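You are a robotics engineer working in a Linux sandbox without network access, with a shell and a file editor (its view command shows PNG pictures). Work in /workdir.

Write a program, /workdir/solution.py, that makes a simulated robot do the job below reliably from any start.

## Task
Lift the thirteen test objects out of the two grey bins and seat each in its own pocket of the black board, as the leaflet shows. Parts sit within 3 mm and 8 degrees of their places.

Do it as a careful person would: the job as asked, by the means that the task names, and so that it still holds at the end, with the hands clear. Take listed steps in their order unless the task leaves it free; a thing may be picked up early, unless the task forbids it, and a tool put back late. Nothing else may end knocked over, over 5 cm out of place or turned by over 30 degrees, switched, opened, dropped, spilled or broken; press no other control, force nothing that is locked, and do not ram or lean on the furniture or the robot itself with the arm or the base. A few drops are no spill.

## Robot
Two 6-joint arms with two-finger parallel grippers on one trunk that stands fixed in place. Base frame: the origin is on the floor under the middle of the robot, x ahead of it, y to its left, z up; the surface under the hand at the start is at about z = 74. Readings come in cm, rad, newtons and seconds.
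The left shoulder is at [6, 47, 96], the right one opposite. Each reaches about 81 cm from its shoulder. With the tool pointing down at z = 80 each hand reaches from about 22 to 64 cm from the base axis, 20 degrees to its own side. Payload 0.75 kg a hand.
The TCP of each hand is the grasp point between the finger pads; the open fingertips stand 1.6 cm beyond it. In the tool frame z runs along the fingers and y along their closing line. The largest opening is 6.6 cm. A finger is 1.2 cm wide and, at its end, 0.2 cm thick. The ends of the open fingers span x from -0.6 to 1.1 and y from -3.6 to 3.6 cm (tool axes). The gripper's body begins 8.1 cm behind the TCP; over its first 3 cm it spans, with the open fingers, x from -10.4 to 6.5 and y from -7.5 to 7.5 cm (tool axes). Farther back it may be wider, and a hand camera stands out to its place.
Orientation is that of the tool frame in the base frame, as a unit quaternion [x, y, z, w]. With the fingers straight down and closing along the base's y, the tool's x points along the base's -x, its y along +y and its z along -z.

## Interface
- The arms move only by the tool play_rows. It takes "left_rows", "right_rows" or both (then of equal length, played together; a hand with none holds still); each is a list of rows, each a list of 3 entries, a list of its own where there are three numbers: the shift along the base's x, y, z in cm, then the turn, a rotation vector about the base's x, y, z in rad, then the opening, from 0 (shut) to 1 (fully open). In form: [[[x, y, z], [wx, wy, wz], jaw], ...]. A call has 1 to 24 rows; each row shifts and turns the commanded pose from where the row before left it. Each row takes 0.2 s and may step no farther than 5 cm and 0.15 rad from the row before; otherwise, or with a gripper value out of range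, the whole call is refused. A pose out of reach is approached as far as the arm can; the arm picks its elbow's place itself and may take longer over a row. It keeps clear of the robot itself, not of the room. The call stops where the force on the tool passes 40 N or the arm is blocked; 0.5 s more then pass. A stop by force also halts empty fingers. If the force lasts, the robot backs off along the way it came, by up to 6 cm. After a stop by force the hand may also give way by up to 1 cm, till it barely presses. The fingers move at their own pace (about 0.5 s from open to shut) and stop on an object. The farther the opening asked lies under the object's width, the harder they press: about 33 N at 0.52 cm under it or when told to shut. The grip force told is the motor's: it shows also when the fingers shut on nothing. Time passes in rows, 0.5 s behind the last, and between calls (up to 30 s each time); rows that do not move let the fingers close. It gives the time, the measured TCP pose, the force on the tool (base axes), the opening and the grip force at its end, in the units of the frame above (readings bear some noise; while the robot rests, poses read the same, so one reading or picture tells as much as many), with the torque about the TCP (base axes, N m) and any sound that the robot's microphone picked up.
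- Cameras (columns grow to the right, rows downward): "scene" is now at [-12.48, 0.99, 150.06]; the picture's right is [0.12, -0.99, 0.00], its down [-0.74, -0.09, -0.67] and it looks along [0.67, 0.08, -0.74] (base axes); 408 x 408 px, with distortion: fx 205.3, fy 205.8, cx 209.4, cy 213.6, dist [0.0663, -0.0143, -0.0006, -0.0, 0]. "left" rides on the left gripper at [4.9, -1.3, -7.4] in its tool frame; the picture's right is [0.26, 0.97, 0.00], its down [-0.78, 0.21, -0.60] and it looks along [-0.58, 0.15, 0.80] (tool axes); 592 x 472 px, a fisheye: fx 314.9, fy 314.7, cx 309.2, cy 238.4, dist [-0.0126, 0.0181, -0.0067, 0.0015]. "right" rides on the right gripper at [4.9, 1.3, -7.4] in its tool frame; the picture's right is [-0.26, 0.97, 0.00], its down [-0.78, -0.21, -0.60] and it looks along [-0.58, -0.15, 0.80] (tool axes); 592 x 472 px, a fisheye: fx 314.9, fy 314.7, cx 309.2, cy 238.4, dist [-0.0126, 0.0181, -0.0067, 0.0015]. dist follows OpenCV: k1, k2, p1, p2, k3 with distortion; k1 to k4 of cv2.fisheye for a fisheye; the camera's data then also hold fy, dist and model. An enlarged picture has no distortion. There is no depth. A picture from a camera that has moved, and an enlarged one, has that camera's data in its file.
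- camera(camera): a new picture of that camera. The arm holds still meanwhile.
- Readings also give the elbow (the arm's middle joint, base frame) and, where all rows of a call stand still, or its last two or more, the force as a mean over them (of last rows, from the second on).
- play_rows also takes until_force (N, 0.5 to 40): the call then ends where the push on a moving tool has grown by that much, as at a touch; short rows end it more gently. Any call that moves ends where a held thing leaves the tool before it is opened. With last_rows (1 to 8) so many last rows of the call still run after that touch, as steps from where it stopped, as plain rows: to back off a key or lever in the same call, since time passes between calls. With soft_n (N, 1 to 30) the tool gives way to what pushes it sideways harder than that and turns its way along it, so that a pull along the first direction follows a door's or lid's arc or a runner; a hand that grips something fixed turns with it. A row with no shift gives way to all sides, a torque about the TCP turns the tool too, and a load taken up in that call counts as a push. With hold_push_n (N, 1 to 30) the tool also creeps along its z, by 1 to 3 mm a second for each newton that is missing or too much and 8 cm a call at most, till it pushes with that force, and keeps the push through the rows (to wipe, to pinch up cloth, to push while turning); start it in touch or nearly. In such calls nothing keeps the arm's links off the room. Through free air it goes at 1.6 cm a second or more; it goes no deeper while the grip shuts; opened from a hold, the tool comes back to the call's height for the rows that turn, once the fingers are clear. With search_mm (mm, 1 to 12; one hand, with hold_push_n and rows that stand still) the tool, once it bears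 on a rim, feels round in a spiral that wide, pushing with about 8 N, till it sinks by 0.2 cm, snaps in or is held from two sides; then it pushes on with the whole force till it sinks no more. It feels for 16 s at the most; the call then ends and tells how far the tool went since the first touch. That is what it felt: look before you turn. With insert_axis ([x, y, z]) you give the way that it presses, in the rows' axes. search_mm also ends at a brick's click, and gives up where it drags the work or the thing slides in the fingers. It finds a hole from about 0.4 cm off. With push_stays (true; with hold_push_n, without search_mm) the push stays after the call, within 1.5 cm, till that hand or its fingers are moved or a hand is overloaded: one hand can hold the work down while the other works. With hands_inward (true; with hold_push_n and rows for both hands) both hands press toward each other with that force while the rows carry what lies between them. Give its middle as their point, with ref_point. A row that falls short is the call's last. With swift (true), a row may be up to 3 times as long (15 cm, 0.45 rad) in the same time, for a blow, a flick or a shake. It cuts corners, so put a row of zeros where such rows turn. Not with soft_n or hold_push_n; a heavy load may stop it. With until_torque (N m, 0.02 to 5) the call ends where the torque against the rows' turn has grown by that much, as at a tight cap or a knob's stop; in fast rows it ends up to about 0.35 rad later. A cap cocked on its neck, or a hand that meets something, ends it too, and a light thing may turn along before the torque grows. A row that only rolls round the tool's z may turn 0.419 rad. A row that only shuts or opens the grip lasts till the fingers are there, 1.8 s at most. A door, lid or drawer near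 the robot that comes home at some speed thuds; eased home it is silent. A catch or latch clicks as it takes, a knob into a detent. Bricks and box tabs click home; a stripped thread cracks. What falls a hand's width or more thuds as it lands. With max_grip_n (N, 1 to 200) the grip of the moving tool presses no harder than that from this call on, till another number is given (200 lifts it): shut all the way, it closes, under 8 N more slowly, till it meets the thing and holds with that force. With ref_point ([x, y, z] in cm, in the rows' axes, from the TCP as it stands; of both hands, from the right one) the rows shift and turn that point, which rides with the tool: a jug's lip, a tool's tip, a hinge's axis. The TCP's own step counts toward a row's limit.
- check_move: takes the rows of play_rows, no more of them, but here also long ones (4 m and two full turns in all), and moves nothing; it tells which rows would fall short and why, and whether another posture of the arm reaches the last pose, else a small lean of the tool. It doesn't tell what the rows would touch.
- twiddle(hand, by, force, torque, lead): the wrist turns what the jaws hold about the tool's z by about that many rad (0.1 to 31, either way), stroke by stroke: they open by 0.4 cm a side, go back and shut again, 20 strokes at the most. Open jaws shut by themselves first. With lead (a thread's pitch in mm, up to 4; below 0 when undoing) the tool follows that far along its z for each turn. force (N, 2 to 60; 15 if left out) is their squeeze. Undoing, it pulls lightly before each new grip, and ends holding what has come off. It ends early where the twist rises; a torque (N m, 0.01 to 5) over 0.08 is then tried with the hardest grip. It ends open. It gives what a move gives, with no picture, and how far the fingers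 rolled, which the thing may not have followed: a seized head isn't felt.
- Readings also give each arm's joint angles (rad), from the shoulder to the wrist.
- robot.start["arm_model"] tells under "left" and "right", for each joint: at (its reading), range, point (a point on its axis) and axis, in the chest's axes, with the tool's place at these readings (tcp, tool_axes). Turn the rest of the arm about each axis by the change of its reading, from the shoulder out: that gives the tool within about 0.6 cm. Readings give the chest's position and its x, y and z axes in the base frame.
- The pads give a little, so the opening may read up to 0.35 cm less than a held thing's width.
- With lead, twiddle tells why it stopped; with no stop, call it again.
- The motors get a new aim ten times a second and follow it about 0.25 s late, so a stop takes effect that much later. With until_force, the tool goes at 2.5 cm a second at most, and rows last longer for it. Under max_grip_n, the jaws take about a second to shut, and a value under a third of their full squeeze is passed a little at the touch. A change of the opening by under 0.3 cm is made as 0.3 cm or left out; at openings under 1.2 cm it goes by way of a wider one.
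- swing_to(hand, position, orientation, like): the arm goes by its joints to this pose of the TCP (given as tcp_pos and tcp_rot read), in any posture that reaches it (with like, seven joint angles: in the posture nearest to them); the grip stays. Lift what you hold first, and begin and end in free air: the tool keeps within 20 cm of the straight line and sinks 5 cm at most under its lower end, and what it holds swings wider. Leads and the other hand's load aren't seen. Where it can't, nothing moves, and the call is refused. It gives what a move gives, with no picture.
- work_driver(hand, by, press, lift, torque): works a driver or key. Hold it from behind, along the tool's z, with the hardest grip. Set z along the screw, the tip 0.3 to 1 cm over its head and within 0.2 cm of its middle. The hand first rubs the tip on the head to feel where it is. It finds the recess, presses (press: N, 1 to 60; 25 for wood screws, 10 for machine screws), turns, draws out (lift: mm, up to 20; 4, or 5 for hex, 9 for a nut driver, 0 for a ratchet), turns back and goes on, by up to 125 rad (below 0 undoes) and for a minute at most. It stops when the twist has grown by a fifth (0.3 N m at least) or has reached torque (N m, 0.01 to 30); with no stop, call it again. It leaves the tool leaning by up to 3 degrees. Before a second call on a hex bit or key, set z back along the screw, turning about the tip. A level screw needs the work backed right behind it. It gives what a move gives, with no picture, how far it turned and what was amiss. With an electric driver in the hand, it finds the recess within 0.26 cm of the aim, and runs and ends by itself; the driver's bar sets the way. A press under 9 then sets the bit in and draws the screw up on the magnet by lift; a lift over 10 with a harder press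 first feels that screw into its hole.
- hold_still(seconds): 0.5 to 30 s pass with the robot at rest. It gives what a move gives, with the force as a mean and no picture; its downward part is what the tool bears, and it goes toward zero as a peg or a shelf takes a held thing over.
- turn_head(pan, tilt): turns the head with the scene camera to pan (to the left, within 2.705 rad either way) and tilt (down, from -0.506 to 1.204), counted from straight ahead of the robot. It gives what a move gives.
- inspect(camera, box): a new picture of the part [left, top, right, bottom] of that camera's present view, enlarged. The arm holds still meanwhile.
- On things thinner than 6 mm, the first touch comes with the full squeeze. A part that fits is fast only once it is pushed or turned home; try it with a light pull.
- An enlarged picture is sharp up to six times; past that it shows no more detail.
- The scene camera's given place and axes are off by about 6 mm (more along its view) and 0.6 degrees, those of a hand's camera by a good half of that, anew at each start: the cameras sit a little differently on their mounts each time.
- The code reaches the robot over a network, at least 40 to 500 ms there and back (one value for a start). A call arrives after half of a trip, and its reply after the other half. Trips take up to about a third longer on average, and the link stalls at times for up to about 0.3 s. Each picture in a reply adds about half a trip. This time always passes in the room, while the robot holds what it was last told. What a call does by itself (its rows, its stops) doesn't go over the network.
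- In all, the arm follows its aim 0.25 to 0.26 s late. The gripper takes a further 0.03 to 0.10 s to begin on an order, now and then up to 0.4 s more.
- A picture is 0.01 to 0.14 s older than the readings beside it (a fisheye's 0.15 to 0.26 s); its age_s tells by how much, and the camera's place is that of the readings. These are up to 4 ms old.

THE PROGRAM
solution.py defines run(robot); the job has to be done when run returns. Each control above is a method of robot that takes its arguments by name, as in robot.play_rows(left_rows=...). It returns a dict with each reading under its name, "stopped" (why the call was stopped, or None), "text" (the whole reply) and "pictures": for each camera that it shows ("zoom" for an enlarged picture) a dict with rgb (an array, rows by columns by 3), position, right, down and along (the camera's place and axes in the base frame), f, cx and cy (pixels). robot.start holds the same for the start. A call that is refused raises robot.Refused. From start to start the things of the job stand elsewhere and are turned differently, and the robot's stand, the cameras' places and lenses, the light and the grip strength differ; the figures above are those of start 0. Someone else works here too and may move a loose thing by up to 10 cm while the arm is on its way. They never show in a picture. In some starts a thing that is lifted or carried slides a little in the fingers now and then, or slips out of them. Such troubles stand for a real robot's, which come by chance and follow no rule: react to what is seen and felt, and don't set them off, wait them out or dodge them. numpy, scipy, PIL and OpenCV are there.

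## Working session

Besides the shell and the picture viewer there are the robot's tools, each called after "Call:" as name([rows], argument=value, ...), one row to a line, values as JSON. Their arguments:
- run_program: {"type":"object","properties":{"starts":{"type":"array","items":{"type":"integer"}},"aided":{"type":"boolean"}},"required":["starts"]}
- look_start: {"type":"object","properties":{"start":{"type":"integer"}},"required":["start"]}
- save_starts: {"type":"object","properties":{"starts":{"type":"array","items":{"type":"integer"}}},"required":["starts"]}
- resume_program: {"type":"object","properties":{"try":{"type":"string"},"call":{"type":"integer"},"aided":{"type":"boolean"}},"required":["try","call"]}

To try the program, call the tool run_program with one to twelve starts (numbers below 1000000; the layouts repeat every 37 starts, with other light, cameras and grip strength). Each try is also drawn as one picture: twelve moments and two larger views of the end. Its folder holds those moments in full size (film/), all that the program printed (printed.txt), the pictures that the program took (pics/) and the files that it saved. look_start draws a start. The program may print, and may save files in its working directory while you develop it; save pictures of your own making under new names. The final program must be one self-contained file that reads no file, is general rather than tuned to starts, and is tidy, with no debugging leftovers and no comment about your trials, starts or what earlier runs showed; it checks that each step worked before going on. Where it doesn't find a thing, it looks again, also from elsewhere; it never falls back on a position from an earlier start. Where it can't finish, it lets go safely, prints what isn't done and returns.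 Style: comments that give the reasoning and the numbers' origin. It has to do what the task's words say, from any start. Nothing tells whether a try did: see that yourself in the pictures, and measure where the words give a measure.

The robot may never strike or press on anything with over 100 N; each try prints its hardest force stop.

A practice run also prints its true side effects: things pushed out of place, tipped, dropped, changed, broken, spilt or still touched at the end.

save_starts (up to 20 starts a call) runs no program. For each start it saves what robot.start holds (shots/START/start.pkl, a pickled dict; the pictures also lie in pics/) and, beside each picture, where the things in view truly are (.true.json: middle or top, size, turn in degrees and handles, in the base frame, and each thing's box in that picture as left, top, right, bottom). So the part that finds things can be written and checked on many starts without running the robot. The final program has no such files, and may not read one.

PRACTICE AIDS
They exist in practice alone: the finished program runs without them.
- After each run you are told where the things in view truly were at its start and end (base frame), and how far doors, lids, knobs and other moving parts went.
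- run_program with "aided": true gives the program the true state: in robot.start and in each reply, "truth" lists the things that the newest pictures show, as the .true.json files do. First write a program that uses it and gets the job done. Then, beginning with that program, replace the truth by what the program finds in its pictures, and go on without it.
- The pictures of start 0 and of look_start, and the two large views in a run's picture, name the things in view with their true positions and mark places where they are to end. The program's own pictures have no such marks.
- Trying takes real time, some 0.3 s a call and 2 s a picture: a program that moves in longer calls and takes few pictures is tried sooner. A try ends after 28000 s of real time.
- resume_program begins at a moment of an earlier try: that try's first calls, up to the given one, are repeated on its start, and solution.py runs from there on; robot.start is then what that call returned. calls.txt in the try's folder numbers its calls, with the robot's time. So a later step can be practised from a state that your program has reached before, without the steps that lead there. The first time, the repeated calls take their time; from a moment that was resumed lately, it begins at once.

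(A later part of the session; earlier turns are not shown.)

```bash
cd /workdir; cat src/p7_job.py
```

```text
# ----------------------------------------------------------------------------------------------
# The job.
# ----------------------------------------------------------------------------------------------

ROWS = [SOLIDS[:4], SOLIDS[4:9], SOLIDS[9:]]  # the leaflet's steps


class Job(Workplace):
    def __init__(self, robot):
        super().__init__(robot)
        self.grips = {}  # each part's grips, worked out once
        self.given_up = set()  # parts that a whole search didn't find

    # Getting ready.

    @staticmethod
    def hanging(heading=0.0, lean=0.0):
        """The turn of a hand that hangs down with its camera toward the robot, and leans out by `lean`."""
        return about(2, heading) @ about(1, -lean) @ np.diag([-1.0, 1, -1])

    def rest_pose(self, arm):
        """Beside the robot: clear of the other arm and of the scene camera's view."""
        return pose(self.hanging(), (24, 54 * arm.side, 102))

    def park(self, arm):
        if length(gap(self.rest_pose(arm), arm.tool)[:3]) > 5:
            arm.travel(self.rest_pose(arm), self.terrain())

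    def make_way(self, arm):
        self.park(self.arms[arm is self.arms[0]])

    def prepare(self):
        """Surveys the table, and shows each hand the board till it has had two good looks at it."""
        for arm in self.arms:
            arm.swing(self.rest_pose(arm))
        self.survey()
        for arm in self.arms[::-1]:
            calibrated, good_looks = self.calibrate(arm), 0
            self.make_way(arm)
            # Till its errors are known a hand stays high, where they only seem to turn the picture.
            for x, y, z, lean, heading in ((-13, 24, 18, 0, 0), (-8, 16, 11, 25, -35), (-16, 12, 14, 15, -20),
                                           (-10, 20, 12, 20, -50), (-14, 6, 12, 30, -30)):
                R = self.hanging(heading * arm.side * DEG, lean * DEG)
                arm.travel(pose(R, self.board.T[:3, 3] + (x, y * arm.side, z)), self.terrain())
                calibrated = calibrated or self.calibrate(arm)
                self.look(arm)
                good_looks += self.board.support > 0.6
                if good_looks == 2:
                    break
            else:
                raise Trouble(f"the {arm.name} camera can't tell where it is")

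    # Finding what has gone missing.

    def peer(self, point):
        """Brings a hand camera to where it sees `point` from 22 cm, just ahead of the fingertips."""
        options = []
        for arm in self.arms:
            heading = np.arctan2(*(point - arm.shoulder)[1::-1])
            tools = pose(self.hanging(heading, np.arange(0, 51, 10) * DEG), point) @ pose(t=(3, 0, -14))
            options += zip(posture_cost(arm, tools), [arm] * len(tools), tools)
        cost, arm, tool = min(options, key=lambda option: option[0])
        if cost < HOPELESS:
            self.make_way(arm)
            arm.jaw = 1.0
            arm.travel(tool, self.terrain())
            return arm, self.look(arm)
        return None, None

    def find(self, solid):
        """Seeks a part where it was, then all over the table, and last of all lying askew anywhere."""
        middle, bins = self.board.T[:3, 3], [box.T[:3, 3] for box in self.bins]
        likely = [self.last_seen[solid]] if solid in self.last_seen else bins
        near = self.last_seen.setdefault(solid, middle)
        tiles = sorted(middle + at_height(grid((22, 22), (46, 23)) - (3, 0), 0), key=lambda tile: length(tile - near))

        def by_hand(point):
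            arm, view = self.peer(point)
            return arm and any(self.hand_search(arm, view, [solid], point, askew=askew) for askew in (False, True))

        def by_scene(point, askew):
            for arm in self.arms:
                self.park(arm)
            view = self.tint("scene", self.zoom(point, 17), self.scene.T)
            return self.search(view, self.scene.T, [solid], point, 13, askew)

        return (any(map(by_hand, likely)) or any(by_scene(tile, False) for tile in tiles)
                or any(map(by_hand, (middle, *bins))) or any(by_scene(tile, True) for tile in tiles))

    # Planning.

    def plans(self, solid):
        """Ever more thorough plans for a part, made only as they are asked for."""
        terrain, seat, seats = self.terrain([solid]), self.seat(solid), {}
        for arm in self.arms:
            # A part is let go 0.3 cm over its pocket's floor. It is aimed 0.05 cm short, because a hand that meets
            # the chamfer gives way outward: into the pocket from the near side, but onto the rim from the far one.
            # At the end of its reach an arm gains by leaning the part back; with its near edge in, it tips home.
            foot, inward = seat[:3, 3] - UP * solid.height / 2, unit((arm.shoulder - seat[:3, 3]) * (1 - UP))
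            hinge, aim = np.cross(UP, inward) * DEG, foot + 0.05 * inward + 0.3 * UP
            seats[arm] = [(pose(turn(lean * hinge), aim + 0.04 * lean * UP) @ shifted(seat, -foot), cost)
                          for lean, cost in ((0, 0), (4, 5), (8, 12), (12, 24))]
        for thorough, downs in ((False, solid.downs[:1]), (True, solid.downs[:1]), (True, solid.downs)):
            if (solid, thorough) not in self.grips:
                self.grips[solid, thorough] = Grips.of(solid, thorough)
            yield Plan(self.grips[solid, thorough], self.arms, terrain, seats, self.stops(solid, downs))

    def free_spots(self, solid):
        """Spots on the table 8.5 cm before the board, where both arms reach."""
        spots = [np.array([self.board.T[0, 3] - 19, y]) for y in (-14, 0, 14)]
        others = [part.T[:2, 3] for other, part in self.parts.items() if other is not solid]
        return [spot for spot in spots if all(length(other - spot) > 7 for other in others)]

    def stops(self, solid, downs):
        """Poses, with their costs, in which a part can be set down to be taken anew."""
        stops = [(solid.resting(down, *spot, TABLE_Z, yaw), 12 * isinstance(solid, Ball) + 2 * (down[2] > -1))
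                 for spot in self.free_spots(solid) for down in downs for yaw in solid.yaws(down, 15 * DEG)]
        if isinstance(solid, Ball):
            # The ball might roll off the table; the spool's pocket holds it about as deep as its own.
            nest = next(other for other in SOLIDS if other.name == "wooden spool")
            if nest not in self.seated:
                stops.append((pose(t=np.r_[self.seat(nest)[:2, 3], self.seat(solid)[2, 3] + 0.1]), 0))
        return stops

    @staticmethod
    def choose(plans, ask):
        """The first plan whose answer isn't awkward, or else the best, with that answer."""
        answers = []
        for plan in plans:
            answers.append((plan, ask(plan)))
            if answers[-1][1][0] < AWKWARD:
                break
        return min(answers, key=lambda answer: answer[1][0])

    @staticmethod
    def hand_cost(arm, tool, opening, terrain):
        return posture_cost(arm, tool[None])[0] + terrain.cost(moved(tool, arm.gripper.points(opening)))

    # Taking a part.

    def check_parts(self, arm, solid):
        """Looks ahead, and seeks anew the parts that don't show as expected, since someone may have moved them."""
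        view = self.look(arm)
        for other, part in list(self.parts.items()):
            near = other not in self.seated and length(part.T[:3, 3] - arm.tool[:3, 3]) < 16
            if near and part.shown > 0.3 and part.support < (0.6 if other is solid else 0.25):
                self.last_seen[other] = part.T[:3, 3]
                found = self.hand_search(arm, view, [other], part.T[:3, 3], least=max(0.55, part.support + 0.1))
                if other is solid and not found and part.support < 0.35:
                    self.mirages.append((solid, part.T[:3, 3]))
                    self.lose(solid, part.T[:3, 3])
                    raise Trouble(f"the {solid.name} isn't where it was")

    def straddle(self, arm, solid, tool, opening):
        """Lowers the open fingers round a part, looking before each move, unless it turns out to be seated."""
        planned, terrain = self.parts[solid].T, self.terrain()
        grip, allowed = inverse(planned) @ tool, self.hand_cost(arm, tool, opening, self.terrain([solid])) + 20
        self.make_way(arm)
        arm.rise(terrain)
        arm.jaw = opening / Gripper.FULL
        # The first look is from back along the fingers, which keeps the part in the picture.
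        arm.travel(tool @ pose(t=(0, 0, -4)), terrain)
        if length(planned[:3, 3] - self.seat(solid)[:3, 3]) < 0.6 and self.check_seat(arm, solid):
            return False
        for height in (terrain.lift(tool[None], arm.points())[0] - 0.8, 1.0, 0):
            self.check_parts(arm, solid)
            now, terrain = solid.like(self.parts[solid].T, planned), self.terrain([solid])
            # Where the fingertips would graze something, the grip may be up to 0.25 cm shallower.
            tool = now @ grip
            tool = shifted(tool, UP * np.clip(terrain.intrusion(moved(tool, arm.gripper.points(opening)))[0], 0, 0.25))
            # The hand follows a part that is up to 1.5 cm or 20 degrees off; any farther, and it is planned anew.
            far_off = length(gap(now, planned) * [1, 1, 1, 4, 4, 4]) > 1.5
            if far_off or self.hand_cost(arm, tool, opening, terrain) > allowed:
                raise Trouble(f"the grip planned for the {solid.name} no longer suits")
            arm.line_to(shifted(tool, UP * height))
        if length(gap(arm.tool, tool)[:3]) > 0.25:
            arm.line_to(tool, touching=True)
        return True

    def draw_out(self, solid):
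        """Draws a part that leaves no room for a grip 2.5 cm aside, with one fingertip just behind its top."""
        corners, around, others = moved(self.parts[solid].T, solid.hull.corners), self.terrain(), self.terrain([solid])
        # The tip goes 0.6 cm under the part's top, or over the ball's middle, where a bin's walls have drawn back.
        middle = np.r_[corners[:, :2].mean(0), min(corners[:, 2].min() + 2.8, corners[:, 2].max() - 0.6)]
        options = []
        for arm, side, angles in itertools.product(self.arms, (1, -1), grid((180, 10), (30, 15)) * DEG):
            R = self.hanging(*angles)
            way = side * R[:, 1]
            tip = middle + way * (((corners - middle) @ way).min() - 0.4)
            tool = pose(R, tip) @ pose(t=(-Gripper.PAD[0], side * Gripper.FULL / 2, -Gripper.TIP_Z))
            cost = (self.hand_cost(arm, tool, Gripper.FULL, around) + others.cost(corners + 2.5 * way + 0.8 * UP)
                    + self.hand_cost(arm, shifted(tool, 2.9 * way), Gripper.FULL, others))
            options.append((cost, arm, tool, way))
        cost, arm, tool, way = min(options, key=lambda option: option[0])
        if cost < HOPELESS and self.straddle(arm, solid, tool, Gripper.FULL):
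            self.lose(solid, middle + 2.5 * way)
            arm.line_to(shifted(arm.tool, 2.9 * way), 0.3, touching=True)
            arm.rise(around)

    def pick(self, solid):
        """Takes a part up. Returns the arm and the plan, or nothing if the part turns out to be seated."""
        planned = self.parts[solid].T
        plan, (cost, arm, g, tool) = self.choose(self.plans(solid), lambda plan: plan.first_grip(planned))
        if cost >= HOPELESS:
            if plan.direct.min() < HOPELESS:  # its pocket can be reached, so it is where the part lies that hinders
                self.draw_out(solid)
            raise Impossible(f"no grip takes the {solid.name} to its pocket")
        opening = plan.grips.openings[g]
        if not self.straddle(arm, solid, tool, opening):
            return None
        arm.set_jaw(0)
        # The pads give, so the opening reads up to 0.35 cm less than the part's width.
        if not -0.7 < arm.gripper.width - plan.grips.widths[g] < 0.4:
            arm.set_jaw(opening)
            raise Trouble(f"the fingers didn't close on the {solid.name} as expected")
        # Closing centres the part and squares it with the pads.
        off = (inverse(arm.tool) @ self.parts.pop(solid).T - inverse(tool) @ planned)[:3, 3]
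        arm.cargo = Body(solid, shifted(inverse(plan.grips.tools[g]), off * [1, 0, 1]))
        plan.terrain = self.terrain()
        arm.rise(plan.terrain)
        self.look(arm)
        return arm, plan

    # Putting it down.

    def put(self, arm, plans=()):
        """Takes the part to its pocket or to a stop, and plans anew whenever it has slid too far in the fingers."""
        solid = arm.cargo.model
        for _ in range(4):
            plan, (cost, place, tool) = self.choose(itertools.chain(plans, self.plans(solid)),
                                                    lambda plan: plan.destination(arm))
            if cost >= HOPELESS:
                break
            plans, aim = [plan], tool @ arm.cargo.T
            allowed = self.hand_cost(arm, tool, arm.gripper.width + 2 * RELEASE, plan.terrain) + 20
            arm.travel(tool, plan.terrain)
            self.look(arm)
            if arm.cargo.support < 0.3:
                break
            if self.lower(arm, aim, plan.terrain, allowed):
                self.let_go(arm, placed(solid, solid.like(place, aim), LEVEL))
                if length(place[:2, 3] - self.seat(solid)[:2, 3]) < 2:
                    self.check_seat(arm, solid)
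                return
        self.set_aside(arm)

    def miss(self, arm, place):
        """How far the part's foot is from its place: the worst of its corners sideways, and upward."""
        solid, now = arm.cargo.model, arm.tool @ arm.cargo.T
        wanted = moved(solid.like(place, now), solid.hull.corners)
        off = (moved(now, solid.hull.corners) - wanted)[wanted[:, 2] < wanted[:, 2].min() + 1.0]
        return length(off[:, :2]).max(), off[:, 2].max()

    def lower(self, arm, place, terrain, allowed):
        """Lowers the part to its place, looking after each move. Returns whether it got there."""
        solid = arm.cargo.model
        depth = terrain.intrusion(moved(place, solid.hull.corners))[0] - Terrain.MARGINS[0, 1]
        in_pocket, start = depth > 0.3, arm.tool

        def move(height, touching=False):
            """Brings the part, as it now lies in the fingers, to `height` over its place, unless that is awkward."""
            tool = solid.like(place, start @ arm.cargo.T) @ inverse(arm.cargo.T)
            if self.hand_cost(arm, tool, arm.gripper.width + 2 * RELEASE, terrain) > allowed:
                return False
            arm.line_to(shifted(tool, UP * height), 1.2 if height > depth + 0.5 else 0.4, touching)
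            if in_pocket or not touching:
                self.look(arm)
            return True

        if not in_pocket:
            return move(0.7) and move(0.05, touching=True)
        for sunk in (0.4, 0.3, 0.25):  # a foot that is past the chamfer, 0.15 cm deep, can only slide home
            # Play and chamfer take in a foot that is 0.22 cm off, and the way down adds about 0.1 cm.
            for height in (1.0, 0.3, 0.25, 0.2, 0.2):
                if not move(depth + height):
                    return False
                if height < 1 and self.miss(arm, place)[0] < 0.13:
                    break
            if not move(0, touching=True):
                return False
            if self.miss(arm, place)[1] < depth - sunk:
                return True
        return False

    def let_go(self, arm, part):
        """Opens the fingers only a little, to spare the neighbours; 0.2 cm of it is the pads' give."""
        self.parts[part.model], arm.cargo = part, None
        arm.set_jaw(arm.gripper.width + 2 * RELEASE + 0.2)
        arm.rise(self.terrain())

    def set_aside(self, arm):
        """Sets a part that has no place to go on the table just as it is held, to be found and taken anew."""
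        solid, terrain = arm.cargo.model, self.terrain()
        spot = min(self.free_spots(solid) or [arm.tool[:2, 3]], key=lambda spot: length(spot - arm.shoulder[:2]))
        heading = np.arctan2(*(spot - arm.shoulder[:2])[::-1])
        turns = self.hanging(heading, np.arange(0, 61, 5) * DEG)
        tools = pose(turns, np.r_[spot, TABLE_Z]) @ pose(t=-arm.cargo.T[:3, 3])
        tools = shifted(tools, np.outer(terrain.intrusion(moved(tools, arm.points()))[:, 0], UP))
        heights = (tools @ arm.cargo.T)[:, 2, 3]  # the lower its middle, the less it can topple
        tool = tools[np.argmin(posture_cost(arm, tools) + 10 * heights)]
        arm.travel(tool, terrain)
        arm.line_to(tool, 0.6, touching=True)
        self.let_go(arm, placed(solid, arm.tool @ arm.cargo.T, ASKEW))
        self.lose(solid, spot)

    # Checking.

    def sits(self, view, camera, solid, blockers=()):
        """Fits a part from home up to perched on its pocket's rim. Returns the best fit and whether it is home."""
        seat = solid.like(self.seat(solid), self.parts[solid].T)
        fits = [placed(solid, seat, SEATED)]
        fits += [placed(solid, shifted(seat, UP * z), spread((0.15, 0.15, 0.25), 4)) for z in (0, 0.4, 0.8, 1.2)]
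        lumps = [lump for other, part in self.parts.items() if other is not solid for lump in part.lumps]
        lumps = [lump.at(inverse(camera)) for lump in (self.board.model.rim.at(self.board.T), *lumps)]
        for part in fits:
            fit([view], Body(None, camera), [part], [*blockers, *lumps], 0.5, 4)
        # A fit that lies under the pocket's floor has mistaken its depth.
        possible = [part for part in fits if part is fits[0] or part.T[2, 3] > seat[2, 3] - 0.2]
        best = max(possible, key=lambda part: part.support + 0.05 * (part is fits[1]))
        off = gap(solid.like(best.T, seat), seat)
        # The task allows 3 mm and 8 degrees; the rest is left for the error of the fit.
        return best, best.support > 0.4 and length(off[:3]) < 0.24 and length(off[3:]) < 6 * DEG

    def check_seat(self, arm, solid):
        """Tells from a hand picture whether the part is home; if not, notes how it lies."""
        seat = solid.like(self.seat(solid), self.parts[solid].T)
        self.parts[solid] = placed(solid, seat, ASKEW)
        view = self.look(arm)
        best, home = self.sits(view, arm.tool @ arm.mount, solid, self.fingers(arm))
        if home:
            self.parts[solid] = placed(solid, seat, SEATED)
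            self.seated.add(solid)
        elif best.support > 0.55:
            self.parts[solid] = placed(solid, best.T, ASKEW)
        else:
            self.lose(solid, seat[:3, 3])
            raise Trouble(f"the {solid.name} isn't in its pocket")
        return home

    def review(self):
        """Goes over the whole board, by the scene camera and by hand where that leaves a doubt."""
        for arm in self.arms:
            self.park(arm)
        view = self.zoom(self.board.T[:3, 3], 20)
        for solid in [solid for solid in SOLIDS if solid in self.seated]:
            if not self.sits(view, self.scene.T, solid)[1]:
                self.seated.discard(solid)
                arm, _ = self.peer(self.seat(solid)[:3, 3])
                if arm:
                    self.attempt(self.check_seat, arm, solid)

    # The whole.

    def attempt(self, step, *arguments):
        """Runs a step; after trouble, sorts out what the hands hold. Returns the trouble, if any."""
        try:
            step(*arguments)
        except (Trouble, self.robot.Refused, np.linalg.LinAlgError) as trouble:
            for arm in self.arms:
                if arm.cargo:
                    arm.read(self.robot.hold_still(seconds=2))  # time for the fingers to close and a part to settle
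                    if arm.empty:
                        self.lose(arm.cargo.model, arm.tool[:3, 3])
                        arm.cargo = None
            return trouble

    def advance(self, solid):
        """Brings a part one move nearer to its pocket."""
        for arm in self.arms:
            if arm.cargo:
                return self.put(arm)
        # Any missing part could be in the hand's way, so all are sought first.
        for other in SOLIDS:
            if other not in self.parts and other not in self.given_up and not self.find(other):
                self.given_up.add(other)
        if solid not in self.parts:
            raise Impossible(f"the {solid.name} can't be found")
        taken = self.pick(solid)
        if taken:
            self.put(taken[0], [taken[1]])

    def do(self):
        """Fills the board row by row, and returns what is left undone, with the reasons.

        A part that can't be done gets another turn at the end of its row, and again in two more rounds."""
        troubles = {}
        for _ in range(3):
            self.given_up.clear()
            for solid in (solid for row in ROWS for solid in row * 2):
                for _ in range(12):  # three moves at the most, and the rest for mishaps
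                    if solid in self.seated:
                        break
                    troubles[solid] = self.attempt(self.advance, solid)
                    if isinstance(troubles[solid], Impossible):
                        break
            for arm in self.arms * 2:
                if arm.cargo:
                    self.attempt(self.set_aside, arm)
            self.attempt(self.review)
            if len(self.seated) == len(SOLIDS):
                break
        return {solid: troubles.get(solid) for solid in SOLIDS if solid not in self.seated}


def run(robot):
    job = Job(robot)
    trouble = job.attempt(job.prepare) and job.attempt(job.prepare)  # a second time if the first one fails
    undone = {solid: trouble for solid in SOLIDS} if trouble else job.do()
    for arm in job.arms:
        job.attempt(job.park, arm)
    for solid, trouble in undone.items():
        print(f"Not done: the {solid.name} isn't in its pocket" + (f" ({trouble})." if trouble else "."))
    if not undone:
        print("All thirteen parts are seated.")
```

```bash
cd /workdir; cat dev/ko.py; echo ------; cat dev/tweak.py; echo ------; cat dev/tweak_drop.py; echo -----; cat dev/hooks.py
```

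```text
from vl import *
import re
np.set_printoptions(linewidth=220,suppress=True,precision=1)
O=pickle.load(open('../runs/030_start1017/probe.pkl','rb'))
G=Gripper(1); P=G.points(6.6); free=[]
for name,x,y,lean,dh,Ts,q,pts,txt in O:
    if name!='left': continue
    m=re.search(r'\(row (\d+): ([^;]*)',txt)
    k=int(m[1])-1 if m else 23
    W=moved(Ts[k],P)
    low=W[W[:,0]<21]; lowz=low[:,2].min() if len(low) else 0
    if m: print((x,y,lean,dh),'tcp z %.0f'%Ts[k][2,3],'wrist',pts[k][3],'elbow',pts[k][2],'min x %.1f'%W[:,0].min(),'at z %.1f'%W[W[:,0].argmin(),2],'lowest z of x<21: %.1f'%lowz)
    else: free.append((round(W[:,0].min(),1),round(lowz,1),(x,y,lean,dh),pts[k][3].round().tolist()))
for f in sorted(free)[:14]: print('free',*f)
------
def _probe(job):
    out = []
    for arm in job.arms:
        arm.swing(job.rest_pose(arm))
    for arm in job.arms:
      for x in ((20, 24, 28, 32, 36) if arm.side > 0 else (24, 32)):
        for y in (55, 30, 10, -5, -20):
            for lean, dh in ((0, 0), (45, 0), (40, 40), (40, -40), (-30, 0), (-30, -60)):
                p = np.array([x, y * arm.side, 99.0]); heading = np.arctan2(*(p - arm.shoulder)[1::-1]) + dh * DEG * arm.side
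                T = pose(job.hanging(heading, lean * DEG), p)
                Ts = shifted(T, np.outer(-np.arange(24.0), UP)); q, spare = arm.solve(Ts)
                if spare.min() < 0.5 or (q < arm.LOW).any() or (q > arm.HIGH).any(): continue
                step = gap(T, arm.command)
                rows = [[step[:3].round(2).tolist(), step[3:].round(3).tolist(), 1]] + [[[0, 0, -1], [0, 0, 0], 1]] * 23
                try: rep = job.robot.check_move(**{arm.name + "_rows": rows}); txt = rep["text"]
                except job.robot.Refused as e: txt = "REFUSED " + str(e)
                out.append((arm.name, x, y, lean, dh, Ts, q, arm.chain(q)[2], txt))
    pickle.dump(out, open("probe.pkl", "wb"))
Job.prepare = _probe
Job.do = lambda self: {}
------
_rng = np.random.default_rng(int(time.time()))
_dropped = set()
if not hasattr(Arm, "_init0"): Arm._init0 = Arm.__init__
class _Dropper:
    def __init__(s, r, arm): s.r, s.arm = r, arm
    def __getattr__(s, name): return getattr(s.r, name)
    def play_rows(s, **kw):
        (key, rows), = kw.items(); arm = s.arm
        if arm.cargo and len(rows) > 5 and arm.cargo.model not in _dropped and _rng.random() < (0.6 if len(rows) > 20 else 0.2):
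            _dropped.add(arm.cargo.model); k = int(_rng.integers(2, len(rows) - 2))
            opened = round(min(1, (arm.gripper.width + 1.2) / 6.6), 2)
            s.r.play_rows(**{key: rows[:k] + [[r[0], r[1], opened] for r in rows[k:k + 3]]})
            rep = s.r.play_rows(**{key: [[[0, 0, 0], [0, 0, 0], 0]]})
            _log("DROP", arm.cargo.model.name, f"row {k}/{len(rows)} at", rep[arm.name + "_tcp_pos"])
            return dict(rep, stopped="emulated slip")
        return s.r.play_rows(**kw)
def _init(self, robot, name):
    Arm._init0(self, robot, name); self.robot = _Dropper(robot, self)
Arm.__init__ = _init
-----
# ---- development hooks (not part of the final program) ----
import os, pickle, time, traceback
np.set_printoptions(linewidth=220, suppress=True, precision=2)
class _D:
    t = 0.0; n = 0; calls = 0; truth = {}; data = []; f = None; job = None; t0 = time.time(); rt = 0.0
def _log(*a):
    print(f"[{_D.calls:4d} {_D.t:6.1f}]", *a, file=_D.f, flush=True)
class _Robot:
    def __init__(s, r): s.r = r; s.start = r.start; s.Refused = r.Refused
    def __getattr__(s, name):
        def call(**kw):
            t0 = time.time(); rep = getattr(s.r, name)(**kw); _D.rt += time.time() - t0; _D.calls += 1
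            _D.t = rep.get("time", _D.t); _D.last = rep
            if rep.get("truth"): _D.truth = {t["name"]: t for t in rep["truth"]}
            if rep.get("stopped") or any("reach" in k or "sound" in k for k in rep): _log("  !!", name, rep.get("stopped"), {k: v for k, v in rep.items() if "reach" in k or "sound" in k})
            if name == "play_rows": _D.rows = rep
            if name in ("camera", "inspect"): _D.pic = list(rep["pictures"].values())[0]
            return rep
        return call
def _six(g): return np.r_[g[:3], g[3:] / DEG]
def _overlay(view, sets, scale=1.5):
    im = cv2.resize((255 * (view.rgb / 255.) ** 0.75).astype(np.uint8), None, fx=scale, fy=scale, interpolation=cv2.INTER_CUBIC)
    for cam, bodies, blockers in sets:
        m = Marks(view, cam, bodies, [l.at(cam) for l in blockers], 5)
        if len(m.uv) < 3: continue
        noise = np.hypot(0.4, 0.02 * m.gain); off, st = m.seek(4 * noise); good = (st > 0) & (np.abs(off) < 2 * noise)
        for (u, v), g in zip((m.uv + 0.5) * scale, good):
            u, v = int(u), int(v); im[max(v - 1, 0):v + 1, max(u - 1, 0):u + 1] = (0, 255, 0) if g else (255, 0, 0)
    return im
def _wrap(cls, name):
    def deco(fn):
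        orig = getattr(cls, name)
        setattr(cls, name, lambda self, *a, **k: fn(orig, self, *a, **k))
    return deco
def _state(job):
    return dict(board=job.board.T, bins=[b.T for b in job.bins], parts={s.name: (b.T, b.prior) for s, b in job.parts.items()}, seated=[s.name for s in job.seated])
@_wrap(Workplace, "picture")
def _(orig, self, arm):
    _D.view = orig(self, arm); return _D.view
@_wrap(Workplace, "look")
def _(orig, self, arm, *a, **k):
    _D.n += 1; before = arm.tool; cargo0 = arm.cargo; t0 = time.time(); r0 = _D.rt
    rec = dict(kind="look", n=_D.n, call=_D.calls, arm=arm.name, q=arm.q, mount=arm.mount, width=arm.gripper.width, before=before, cargo0=cargo0 and (cargo0.model.name, cargo0.T, cargo0.support), state=_state(self))
    try:
        return orig(self, arm, *a, **k)
    finally:
        view = _D.view; cam = arm.tool @ arm.mount; bl = self.fingers(arm); sets = []
        txt = ""
        if arm.cargo:
            sets.append((arm.mount, [arm.cargo], list(bl))); bl = bl + [l.at(inverse(arm.mount)) for l in arm.cargo.lumps]
            txt = f"cargo sup {arm.cargo.support:.2f} d {_six(gap(arm.cargo.T, cargo0.T))}"
            tr = _D.truth.get(arm.cargo.model.name)
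            if tr:
                s = arm.cargo.model; c = moved(arm.tool @ arm.cargo.T, np.r_[(s.outline.max(0) + s.outline.min(0)) / 2, 0][None])[0]
                txt += f" est-true {c - tr['centre']} tilt {tr['tilt']}"
        sets.append((cam, self.bodies(), bl))
        seen = " ".join(f"{b.model.name.split()[-1][:3] if b.model.name.startswith(('test','wood')) else b.model.name[:3]}{int(100 * b.support)}" for b in self.bodies() if b.shown > 0.15)
        _log(f"  look {_D.n} {arm.name[0]} jump {_six(gap(arm.tool, before))} {txt} | {seen} | {time.time() - t0 - (_D.rt - r0):.1f}s")
        rec.update(sup={b.model.name: (b.support, b.shown) for b in self.bodies()}, pic=_D.pic, after=arm.tool, cargo=arm.cargo and (arm.cargo.model.name, arm.cargo.T, arm.cargo.support), truth=_D.truth, given=view.given, cov=getattr(_D, "cov", None))
        rec["pic"] = dict(rec["pic"], rgb=cv2.imencode(".png", rec["pic"]["rgb"])[1]); _D.data.append(rec)
        cv2.imwrite(f"look{_D.n:03d}.jpg", _overlay(view, sets)[:, :, ::-1], [cv2.IMWRITE_JPEG_QUALITY, 85])
@_wrap(Arm, "learn")
def _(orig, self, camera):
    _D.cov = (camera.T, camera.covariance, camera.expected, camera.prior); return orig(self, camera)
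@_wrap(Arm, "follow")
def _(orig, self, path, pace, *a, **k):
    q0 = self.q; goal = np.atleast_2d(path)[-1]; off0 = self.offset; bias = self.lags.copy()
    try: return orig(self, path, pace, *a, **k)
    finally:
        e = gap(self.forward(self.q), self.forward(goal))
        _D.data.append(dict(kind="move", arm=self.name, q0=q0, goal=goal, q=self.q, offset=self.offset, off0=off0, bias=bias, tail=np.vstack([q0, path])[-3:], cargo=bool(self.cargo), touching=bool(a and a[0]), pace=pace))
        _log(f"  move {self.name[0]} by {gap(self.forward(goal), self.forward(q0))[:3]} err {_six(e)} dq {np.rint((self.q - goal) * 1000).astype(int)} F {_D.rows[self.name + '_force']} w {self.gripper.width}")
@_wrap(Arm, "set_jaw")
def _(orig, self, width):
    orig(self, width); _log(f"  jaw {self.name[0]} {width:.2f} -> {self.gripper.width} grip {_D.rows[self.name + '_grasp_force']}")
@_wrap(Workplace, "calibrate")
def _(orig, self, arm):
    m = arm.mount; r = orig(self, arm); _log("calibrate", arm.name, r, _six(gap(arm.mount, m)), "offset", np.rint(arm.offset * 1000))
    cv2.imwrite(f"cal_{arm.name}.jpg", _overlay(_D.view, [(arm.mount, [Body(arm.gripper, np.eye(4))], [])])[:, :, ::-1]); return r
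@_wrap(Workplace, "search")
def _(orig, self, view, camera, solids, *a, **k):
    if not solids: return orig(self, view, camera, solids, *a, **k)
    had = dict(self.parts); t0 = time.time(); _D.n += 1
    _D.data.append(dict(kind="search", n=_D.n, pic=dict(_D.pic, rgb=cv2.imencode(".png", _D.pic["rgb"])[1]), camera=camera, solids=[s.name for s in solids], args=a, white=view.white, state=_state(self), truth=_D.truth))
    r = orig(self, view, camera, solids, *a, **k)
    _log(f"search {_D.n} {time.time() - t0:.1f}s for", len(solids) > 1 and len(solids) or solids[0].name, a[2:], k.get("askew", ""), [(s.name[:8], b.T[:3, 3].round(1).tolist(), float(round(b.T[2, 2], 2))) for s, b in self.parts.items() if had.get(s) is not b][:1 if len(solids) > 1 else 9], len(self.parts))
    cv2.imwrite(f"look{_D.n:03d}.jpg", _overlay(view, [(camera, self.bodies(), [])])[:, :, ::-1]); return r
def _desc(arm, T):
    q, sp = arm.joints_for(T); return f"{arm.name} at {T[:3, 3]} lean {np.degrees(np.arcsin(-T[2, 0])):.0f} q {q} spare {sp:.1f}"
@_wrap(Plan, "first_grip")
def _(orig, self, place):
    r = orig(self, place); _log(f"PICK {self.grips.solid.name} cost {r[0]:.1f} w {self.grips.widths[r[2]]} {_desc(r[1], r[3])}"); return r
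@_wrap(Plan, "destination")
def _(orig, self, arm, *a, **k):
    r = orig(self, arm, *a, **k); _log(f" dest {r[1][:3, 3]} tilt {np.degrees(np.arccos(np.clip(r[1][2, 2], -1, 1))):.0f} cost {r[0]:.1f} {_desc(arm, r[2])}"); return r
@_wrap(Job, "miss")
def _(orig, self, arm, place):
    r = orig(self, arm, place); now = arm.tool @ arm.cargo.T
    _log(f"  miss {r[0]:.2f} up {r[1]:.2f} {_six(gap(now, arm.cargo.model.like(place, now)))}"); return r
@_wrap(Job, "sits")
def _(orig, self, view, camera, solid, *a):
    r = orig(self, view, camera, solid, *a); tr = _D.truth.get(solid.name); seat = self.seat(solid)
    if not a: _D.data.append(dict(kind="sits", solid=solid.name, pic=dict(_D.pic, rgb=cv2.imencode(".png", _D.pic["rgb"])[1]), camera=camera, state=_state(self)))
    _log(("SEATED" if r[1] else "NOT SEATED") if a else ("review ok" if r[1] else "review DOUBT"), solid.name, f"sup {r[0].support:.2f} off", _six(gap(solid.like(r[0].T, seat), seat)), tr and a and (tr["centre"], tr["yaw"], tr["tilt"]) or ""); return r
@_wrap(Job, "set_aside")
def _(orig, self, arm):
    _log("SET ASIDE", arm.cargo.model.name); return orig(self, arm)
@_wrap(Job, "attempt")
def _(orig, self, *a):
    r = orig(self, *a)
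    if r is not None and not isinstance(r, Trouble): _log("REFUSED", r)
    return r
_Tinit = Trouble.__init__
def _ti(self, *a): _Tinit(self, *a); _log("TROUBLE", *a)
Trouble.__init__ = _ti
_run = run
def run(robot):
    _D.f = open("log.txt", "w"); _D.data = []; _D.n = _D.calls = 0; _D.t0 = time.time(); _D.rt = 0.0
    if os.path.exists("/workdir/dev/tweak.py"): exec(open("/workdir/dev/tweak.py").read(), globals())
    try: _run(_Robot(robot))
    except Exception: _log(traceback.format_exc()); print(traceback.format_exc()[-200:])
    finally:
        _log(f"END real {time.time() - _D.t0:.0f}s in calls {_D.rt:.0f}s"); pickle.dump(_D.data, open("data.pkl", "wb"))
```

```bash
cd /workdir; cat src/p1_geometry.py; sed -n 1,140p src/p2_models.py
```

```text
"""Seats the thirteen test objects in the pockets of the black board, row by row as the leaflet shows.

A hand can be a centimetre and several degrees from where it is read, and a pocket leaves under a
millimetre of play, so all is done by sight. The scene camera finds the board, the bins and the parts.
After each move near a part or a pocket, the hand's own camera tells where the hand truly is and how
the part lies in the fingers, and the next move is worked out from that. A part counts as seated only
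once a picture shows it so; whatever has been moved, has slid or has slipped out is sought and taken anew.
"""

import copy
import itertools

import cv2
import numpy as np
from scipy.linalg import block_diag
from scipy.spatial import ConvexHull
from scipy.spatial.transform import Rotation

# ----------------------------------------------------------------------------------------------
# Geometry. Lengths are in cm, poses are 4 x 4 matrices.
# ----------------------------------------------------------------------------------------------

UP = np.array([0.0, 0.0, 1.0])
DEG = np.pi / 180


def unit(v):
    return v / np.maximum(np.linalg.norm(v, axis=-1, keepdims=True), 1e-12)


def turn(rotvec):
    return Rotation.from_rotvec(rotvec).as_matrix()


def about(axis, angle):
    """The turn about x, y or z, given as 0, 1 or 2."""
    return turn(np.multiply.outer(angle, np.eye(3)[axis]))


def pose(R=np.eye(3), t=(0, 0, 0)):
    """One pose or a stack of them, as with the functions below."""
    T = np.zeros(np.broadcast_shapes(np.shape(R)[:-2], np.shape(t)[:-1]) + (4, 4))
    T[..., :3, :3], T[..., :3, 3], T[..., 3, 3] = R, t, 1
    return T


def flat_pose(x, y, z, yaw):
    return pose(about(2, yaw), (x, y, z))


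def inverse(T):
    return np.linalg.inv(T)


def moved(T, points):
    return points @ T[..., :3, :3].swapaxes(-1, -2) + (T[:3, 3] if T.ndim == 2 else T[:, None, :3, 3])


def shifted(T, shift):
    return pose(T[..., :3, :3], T[..., :3, 3] + shift)


def nudged(T, step):
    """T shifted by step[:3] and turned about its own origin by the rotation vector step[3:]."""
    return pose(turn(step[..., 3:]) @ T[..., :3, :3], T[..., :3, 3] + step[..., :3])


def gap(T, base):
    """The step for which nudged(base, step) is T."""
    rotation = Rotation.from_matrix(T[..., :3, :3] @ base[..., :3, :3].swapaxes(-1, -2))
    return np.concatenate([T[..., :3, 3] - base[..., :3, 3], rotation.as_rotvec()], -1)


def carried(T, lever):
    """Maps a small step in T's own axes to the step, in outer axes, of a point `lever` away from T."""
    M = np.zeros(np.shape(lever)[:-1] + (6, 6))
    M[..., :3, :3] = M[..., 3:, 3:] = T[..., :3, :3]
    M[..., :3, 3:] = np.cross(T[..., :3, :3], np.asarray(lever)[..., None], axis=-2)
    return M


def length(v):
    return np.linalg.norm(v, axis=-1)


def ring(a, b=None, n=48, span=2 * np.pi):
    """n points round a circle, or an ellipse with the half axes a and b, or an arc of one."""
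    angle = np.linspace(0, span, n, endpoint=span < 6)
    return np.c_[a * np.cos(angle), (a if b is None else b) * np.sin(angle)]


def rectangle(w, h, y=0.0):
    return np.array([[w, h], [-w, h], [-w, -h], [w, -h]]) / 2 + [0, y]


def at_height(outline, z):
    return np.c_[outline, np.full(len(outline), z)]


def side_normals(outline):
    """Outward normals of the sides of an anticlockwise outline; side i starts at corner i."""
    along = unit(np.roll(outline, -1, 0) - outline)
    return np.c_[along[:, 1], -along[:, 0]]


def grown(outline, by):
    """The outline with each of its sides moved outward."""
    after = side_normals(outline)
    before = np.roll(after, 1, 0)
    return outline + by * (after + before) / (1 + (after * before).sum(1))[:, None]


def inside(outline, points):
    """Which points lie within an outline: a ray from them crosses it an odd number of times."""
    a, b = outline, np.roll(outline, -1, 0)
    x, y = points[:, :1], points[:, 1:2]
    crosses = (a[:, 1] > y) != (b[:, 1] > y)
    slope = (b[:, 0] - a[:, 0]) / np.where(a[:, 1] == b[:, 1], 1, b[:, 1] - a[:, 1])
    return (crosses & (x < a[:, 0] + (y - a[:, 1]) * slope)).sum(1) % 2 == 1


def along_lines(starts, ends, step):
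    """Points about `step` apart on straight lines, their directions and the line each is on."""
    total = np.r_[0, np.cumsum(length(ends - starts))]
    count = max(int(total[-1] / step), 1)
    s = (np.arange(count) + 0.5) * total[-1] / count
    line = np.searchsorted(total, s) - 1
    direction = unit(ends - starts)[line]
    return starts[line] + direction * (s - total[line])[:, None], direction, line


def along_loop(outline, z, step):
    corners = at_height(outline, z)
    return along_lines(corners, np.roll(corners, -1, 0), step)


class Convex:
    """A convex lump, kept as its face planes: it hides things and is kept clear of."""

    def __init__(self, corners, planes=None):
        self.corners = np.asarray(corners, float)
        if planes is None:
            hull = ConvexHull(self.corners)
            self.corners = self.corners[hull.vertices]
            planes = np.unique(hull.equations.round(5), axis=0)
        self.planes = planes
        self.centre = (self.corners.min(0) + self.corners.max(0)) / 2
        self.radius = np.linalg.norm(self.corners - self.centre, axis=1).max()

    def at(self, T):
        normals = self.planes[:, :3] @ T[:3, :3].T
        return Convex(moved(T, self.corners), np.c_[normals, self.planes[:, 3] - normals @ T[:3, 3]])

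    def distance(self, points):
        """Distance to the farthest face plane: exact beside a face, too small beside an edge."""
        return (points @ self.planes[:, :3].T + self.planes[:, 3]).max(-1)

    def hides(self, eye, points, margin):
        """Which lines of sight from eye to points pass through the lump grown by margin."""
        sight, to_centre = points - eye, self.centre - eye
        share = np.clip(sight @ to_centre / (sight * sight).sum(1), 0, 1)
        near = np.linalg.norm(sight * share[:, None] - to_centre, axis=1) < self.radius + max(margin, 0) * 2
        if near.any():
            height = self.planes[:, :3] @ eye + self.planes[:, 3] - margin
            rate = sight[near] @ self.planes[:, :3].T
            meet = -height / np.where(np.abs(rate) < 1e-9, 1e-9, rate)
            enter = np.where(rate < 0, meet, 0).max(1)
            leave = np.where(rate >= 0, meet, 1).min(1)
            near[near] = enter < np.minimum(leave, 1)
        return near


def hidden(lumps, eye, points, margin):
    result = np.zeros(len(points), bool)
    for lump in lumps:
        result |= lump.hides(eye, points, margin)
    return result


# ----------------------------------------------------------------------------------------------
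# The kit. Its dimensions and colours are measured from enlarged pictures, by fitting these models.
# Only shapes are given here: where anything stands is always taken from the present pictures.
# ----------------------------------------------------------------------------------------------

TABLE_Z = 74.0  # from the task's description
BEVEL = 0.05  # the parts' edges are broken by this much, which shrinks their outlines

# An edge sample carries a key: the way log(RGB) changes from outside to inside. As a difference
# of logarithms it doesn't depend on exposure or colour cast. The zero key takes any change.
ANY, DARKER, LIGHTER = np.zeros(3), -np.ones(3) / 3 ** 0.5, np.ones(3) / 3 ** 0.5


def chroma(rgb):
    """A colour without its brightness."""
    logs = np.log(np.asarray(rgb, np.float32) + 12)  # 12 keeps the grain of black from growing
    return logs - logs.mean(-1, keepdims=True)


def edge_samples(eye, points, directions, outward, keys, keep=True):
    """Rows of point, direction and key; the direction is such that direction x sight is outward."""
    sign = np.sign((np.cross(directions, points - eye) * outward).sum(1, keepdims=True) + 1e-12)
    rows = np.c_[points, directions * sign, np.broadcast_to(keys, points.shape)]
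    return rows[np.broadcast_to(keep, len(rows))]


class Model:
    """Something that can be fitted to a picture: it has `lumps`, and `edges(eye, step)` gives its edge samples."""

    CLARITY = 1.0  # how much of its outline shows, compared with that of a coloured block


class Solid(Model):
    """A test object, in a frame at half its height with z up as it sits in its pocket.

    downs: the directions that can point down when it lies on something flat.
    pinches: (closing axis, middle of the two contacts, width, cost) of the ways to grip it. Parallel
    flats cost nothing; the cost grows with how easily the solid could twist or slip from the pinch.
    """

    axial = False  # looks the same at any turn about z

    def __init__(self, name, rgb, outline, height, lumps, downs, pinches):
        self.name, self.outline, self.height, self.lumps = name, outline, height, lumps
        self.chroma = chroma(rgb)
        self.coloured = np.linalg.norm(self.chroma) > 0.2  # the grey and white parts have under 0.1
        self.key = unit(self.chroma) if self.coloured else ANY
        self.hull = Convex(np.vstack([lump.corners for lump in lumps]))
        self.downs = [-UP] + [unit(np.array(d, float)) for d in downs]
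        self.pinches = [(unit(np.array(a, float)), np.array(m, float), w, c) for a, m, w, c in pinches]
        self.twins = self.find_twins()
        spins = about(2, np.arange(0, 360, 10) * DEG) if self.axial else [np.eye(3)]
        self.turns = pose(np.array([spin @ twin for twin in self.twins for spin in spins]))

    def find_twins(self):
        """The turns after which the solid looks the same."""
        spins = [turn(UP * a) for a in np.arange(0, 360, 30) * DEG]
        tips = [turn(np.array(v) * 90 * DEG) for v in
                ((0, 0, 0), (2, 0, 0), (1, 0, 0), (-1, 0, 0), (0, 1, 0), (0, -1, 0))]
        corners = self.hull.corners
        return [R for R in (s @ t for t in tips for s in spins[:1 if self.axial else None])
                if np.abs(self.hull.distance(corners @ R.T)).max() < 0.03]

    def like(self, T, other):
        """Of the poses that look the same as T, the one least turned from `other`."""
        options = [T[:3, :3] @ twin for twin in self.twins]
        if self.axial:
            spins = [R.T @ other[:3, :3] for R in options]
            options = [R @ turn(UP * np.arctan2(s[1, 0] - s[0, 1], s[0, 0] + s[1, 1]))
                       for R, s in zip(options, spins)]
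        return pose(max(options, key=lambda R: np.trace(R.T @ other[:3, :3])), T[:3, 3])

    def resting(self, down, x, y, floor, yaw):
        """The pose on a level floor with the direction `down` pointing down."""
        tip = Rotation.align_vectors([-UP], [down])[0].as_matrix()
        return pose(turn(UP * yaw) @ tip, (x, y, floor + (self.hull.corners @ down).max()))

    def slants(self):
        """Downward directions about 20 degrees apart that all look different, for a solid that lies askew."""
        z, spiral = np.linspace(-1, 1, 400), np.arange(400) * 2.4  # the golden angle spreads them evenly
        kept = []
        for down in np.c_[np.sqrt(1 - z * z) * np.cos(spiral), np.sqrt(1 - z * z) * np.sin(spiral), z]:
            if all((self.turns[:, :3, :3] @ down @ other).max() < np.cos(18 * DEG) for other in kept):
                kept.append(down)
        return kept

    def yaws(self, down, step):
        """The turns about the vertical that give different looks, about `step` apart."""
        if self.axial and abs(down[2]) > 0.9:
            return np.zeros(1)
        order = sum(twin @ down @ down > 0.99 for twin in self.twins)
        order = len(self.twins) if self.axial else order
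        return np.linspace(0, 2 * np.pi / order, int(np.ceil(2 * np.pi / order / step)), endpoint=False)

    def edges(self, eye, step):
        """Samples `step` apart of the edges that show from `eye`, less those that the solid itself hides."""
        rows = self.raw_edges(eye, step)
        if len(self.lumps) > 1:
            rows = rows[~hidden(self.lumps, eye, rows[:, :3], -0.08)]
            # An outline seen against the solid itself shows no change of colour.
            beside = rows[:, :3] + 0.15 * unit(np.cross(rows[:, 3:6], rows[:, :3] - eye))
            rows[hidden(self.lumps, eye, beside + 8 * unit(beside - eye), 0), 6:] = ANY
        return rows

    def creases(self, eye, points, directions, a, b, sharp=True):
        """Samples of the visible edges between faces with the normals a and b."""
        facing_a, facing_b = ((unit(eye - points) * normal).sum(1) for normal in (a, b))
        rim = (facing_a > 0) != (facing_b > 0)
        # A broken edge shows as an outline where its bevel meets the face that is seen more steeply.
        flatter = np.where((np.abs(facing_a) < np.abs(facing_b))[:, None], a, b)
        inward = -unit(a + b - flatter * ((a + b) * flatter).sum(1, keepdims=True))
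        points = points + BEVEL * inward * (rim & sharp)[:, None]
        # A crease beside a face that is seen within 3 degrees of edgewise merges with the outline.
        return edge_samples(eye, points, directions, a + b, self.key * rim[:, None],
                            rim | (sharp & (np.minimum(facing_a, facing_b) > 0.05)))


class Prism(Solid):
    """An outline drawn up to a height; one that isn't convex comes with its convex pieces."""

    def __init__(self, name, rgb, outline, height, downs, pinches, pieces=None):
        lumps = [Convex(np.vstack([at_height(p, height / 2), at_height(p, -height / 2)]))
                 for p in pieces or [outline[::1 + len(outline) // 24]]]
        super().__init__(name, rgb, outline, height, lumps, downs, pinches)

    def raw_edges(self, eye, step):
        sides, half = at_height(side_normals(self.outline), 0), self.height / 2
        rows = []
        for end in (1, -1):
            points, directions, side = along_loop(self.outline, end * half, step)
            rows.append(self.creases(eye, points, directions, sides[side], np.tile(end * UP, (len(side), 1))))
        before = np.roll(sides, 1, 0)
        sharp = (sides * before).sum(1) < 0.9
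        sight = eye - at_height(self.outline, 0)
        shown = sharp | (((sight * sides).sum(1) > 0) != ((sight * before).sum(1) > 0))
        if shown.any():
            corners = self.outline[shown]
            points, directions, i = along_lines(at_height(corners, -half), at_height(corners, half), step)
            rows.append(self.creases(eye, points, directions, sides[shown][i], before[shown][i], sharp[shown][i]))
        return np.vstack(rows)
```

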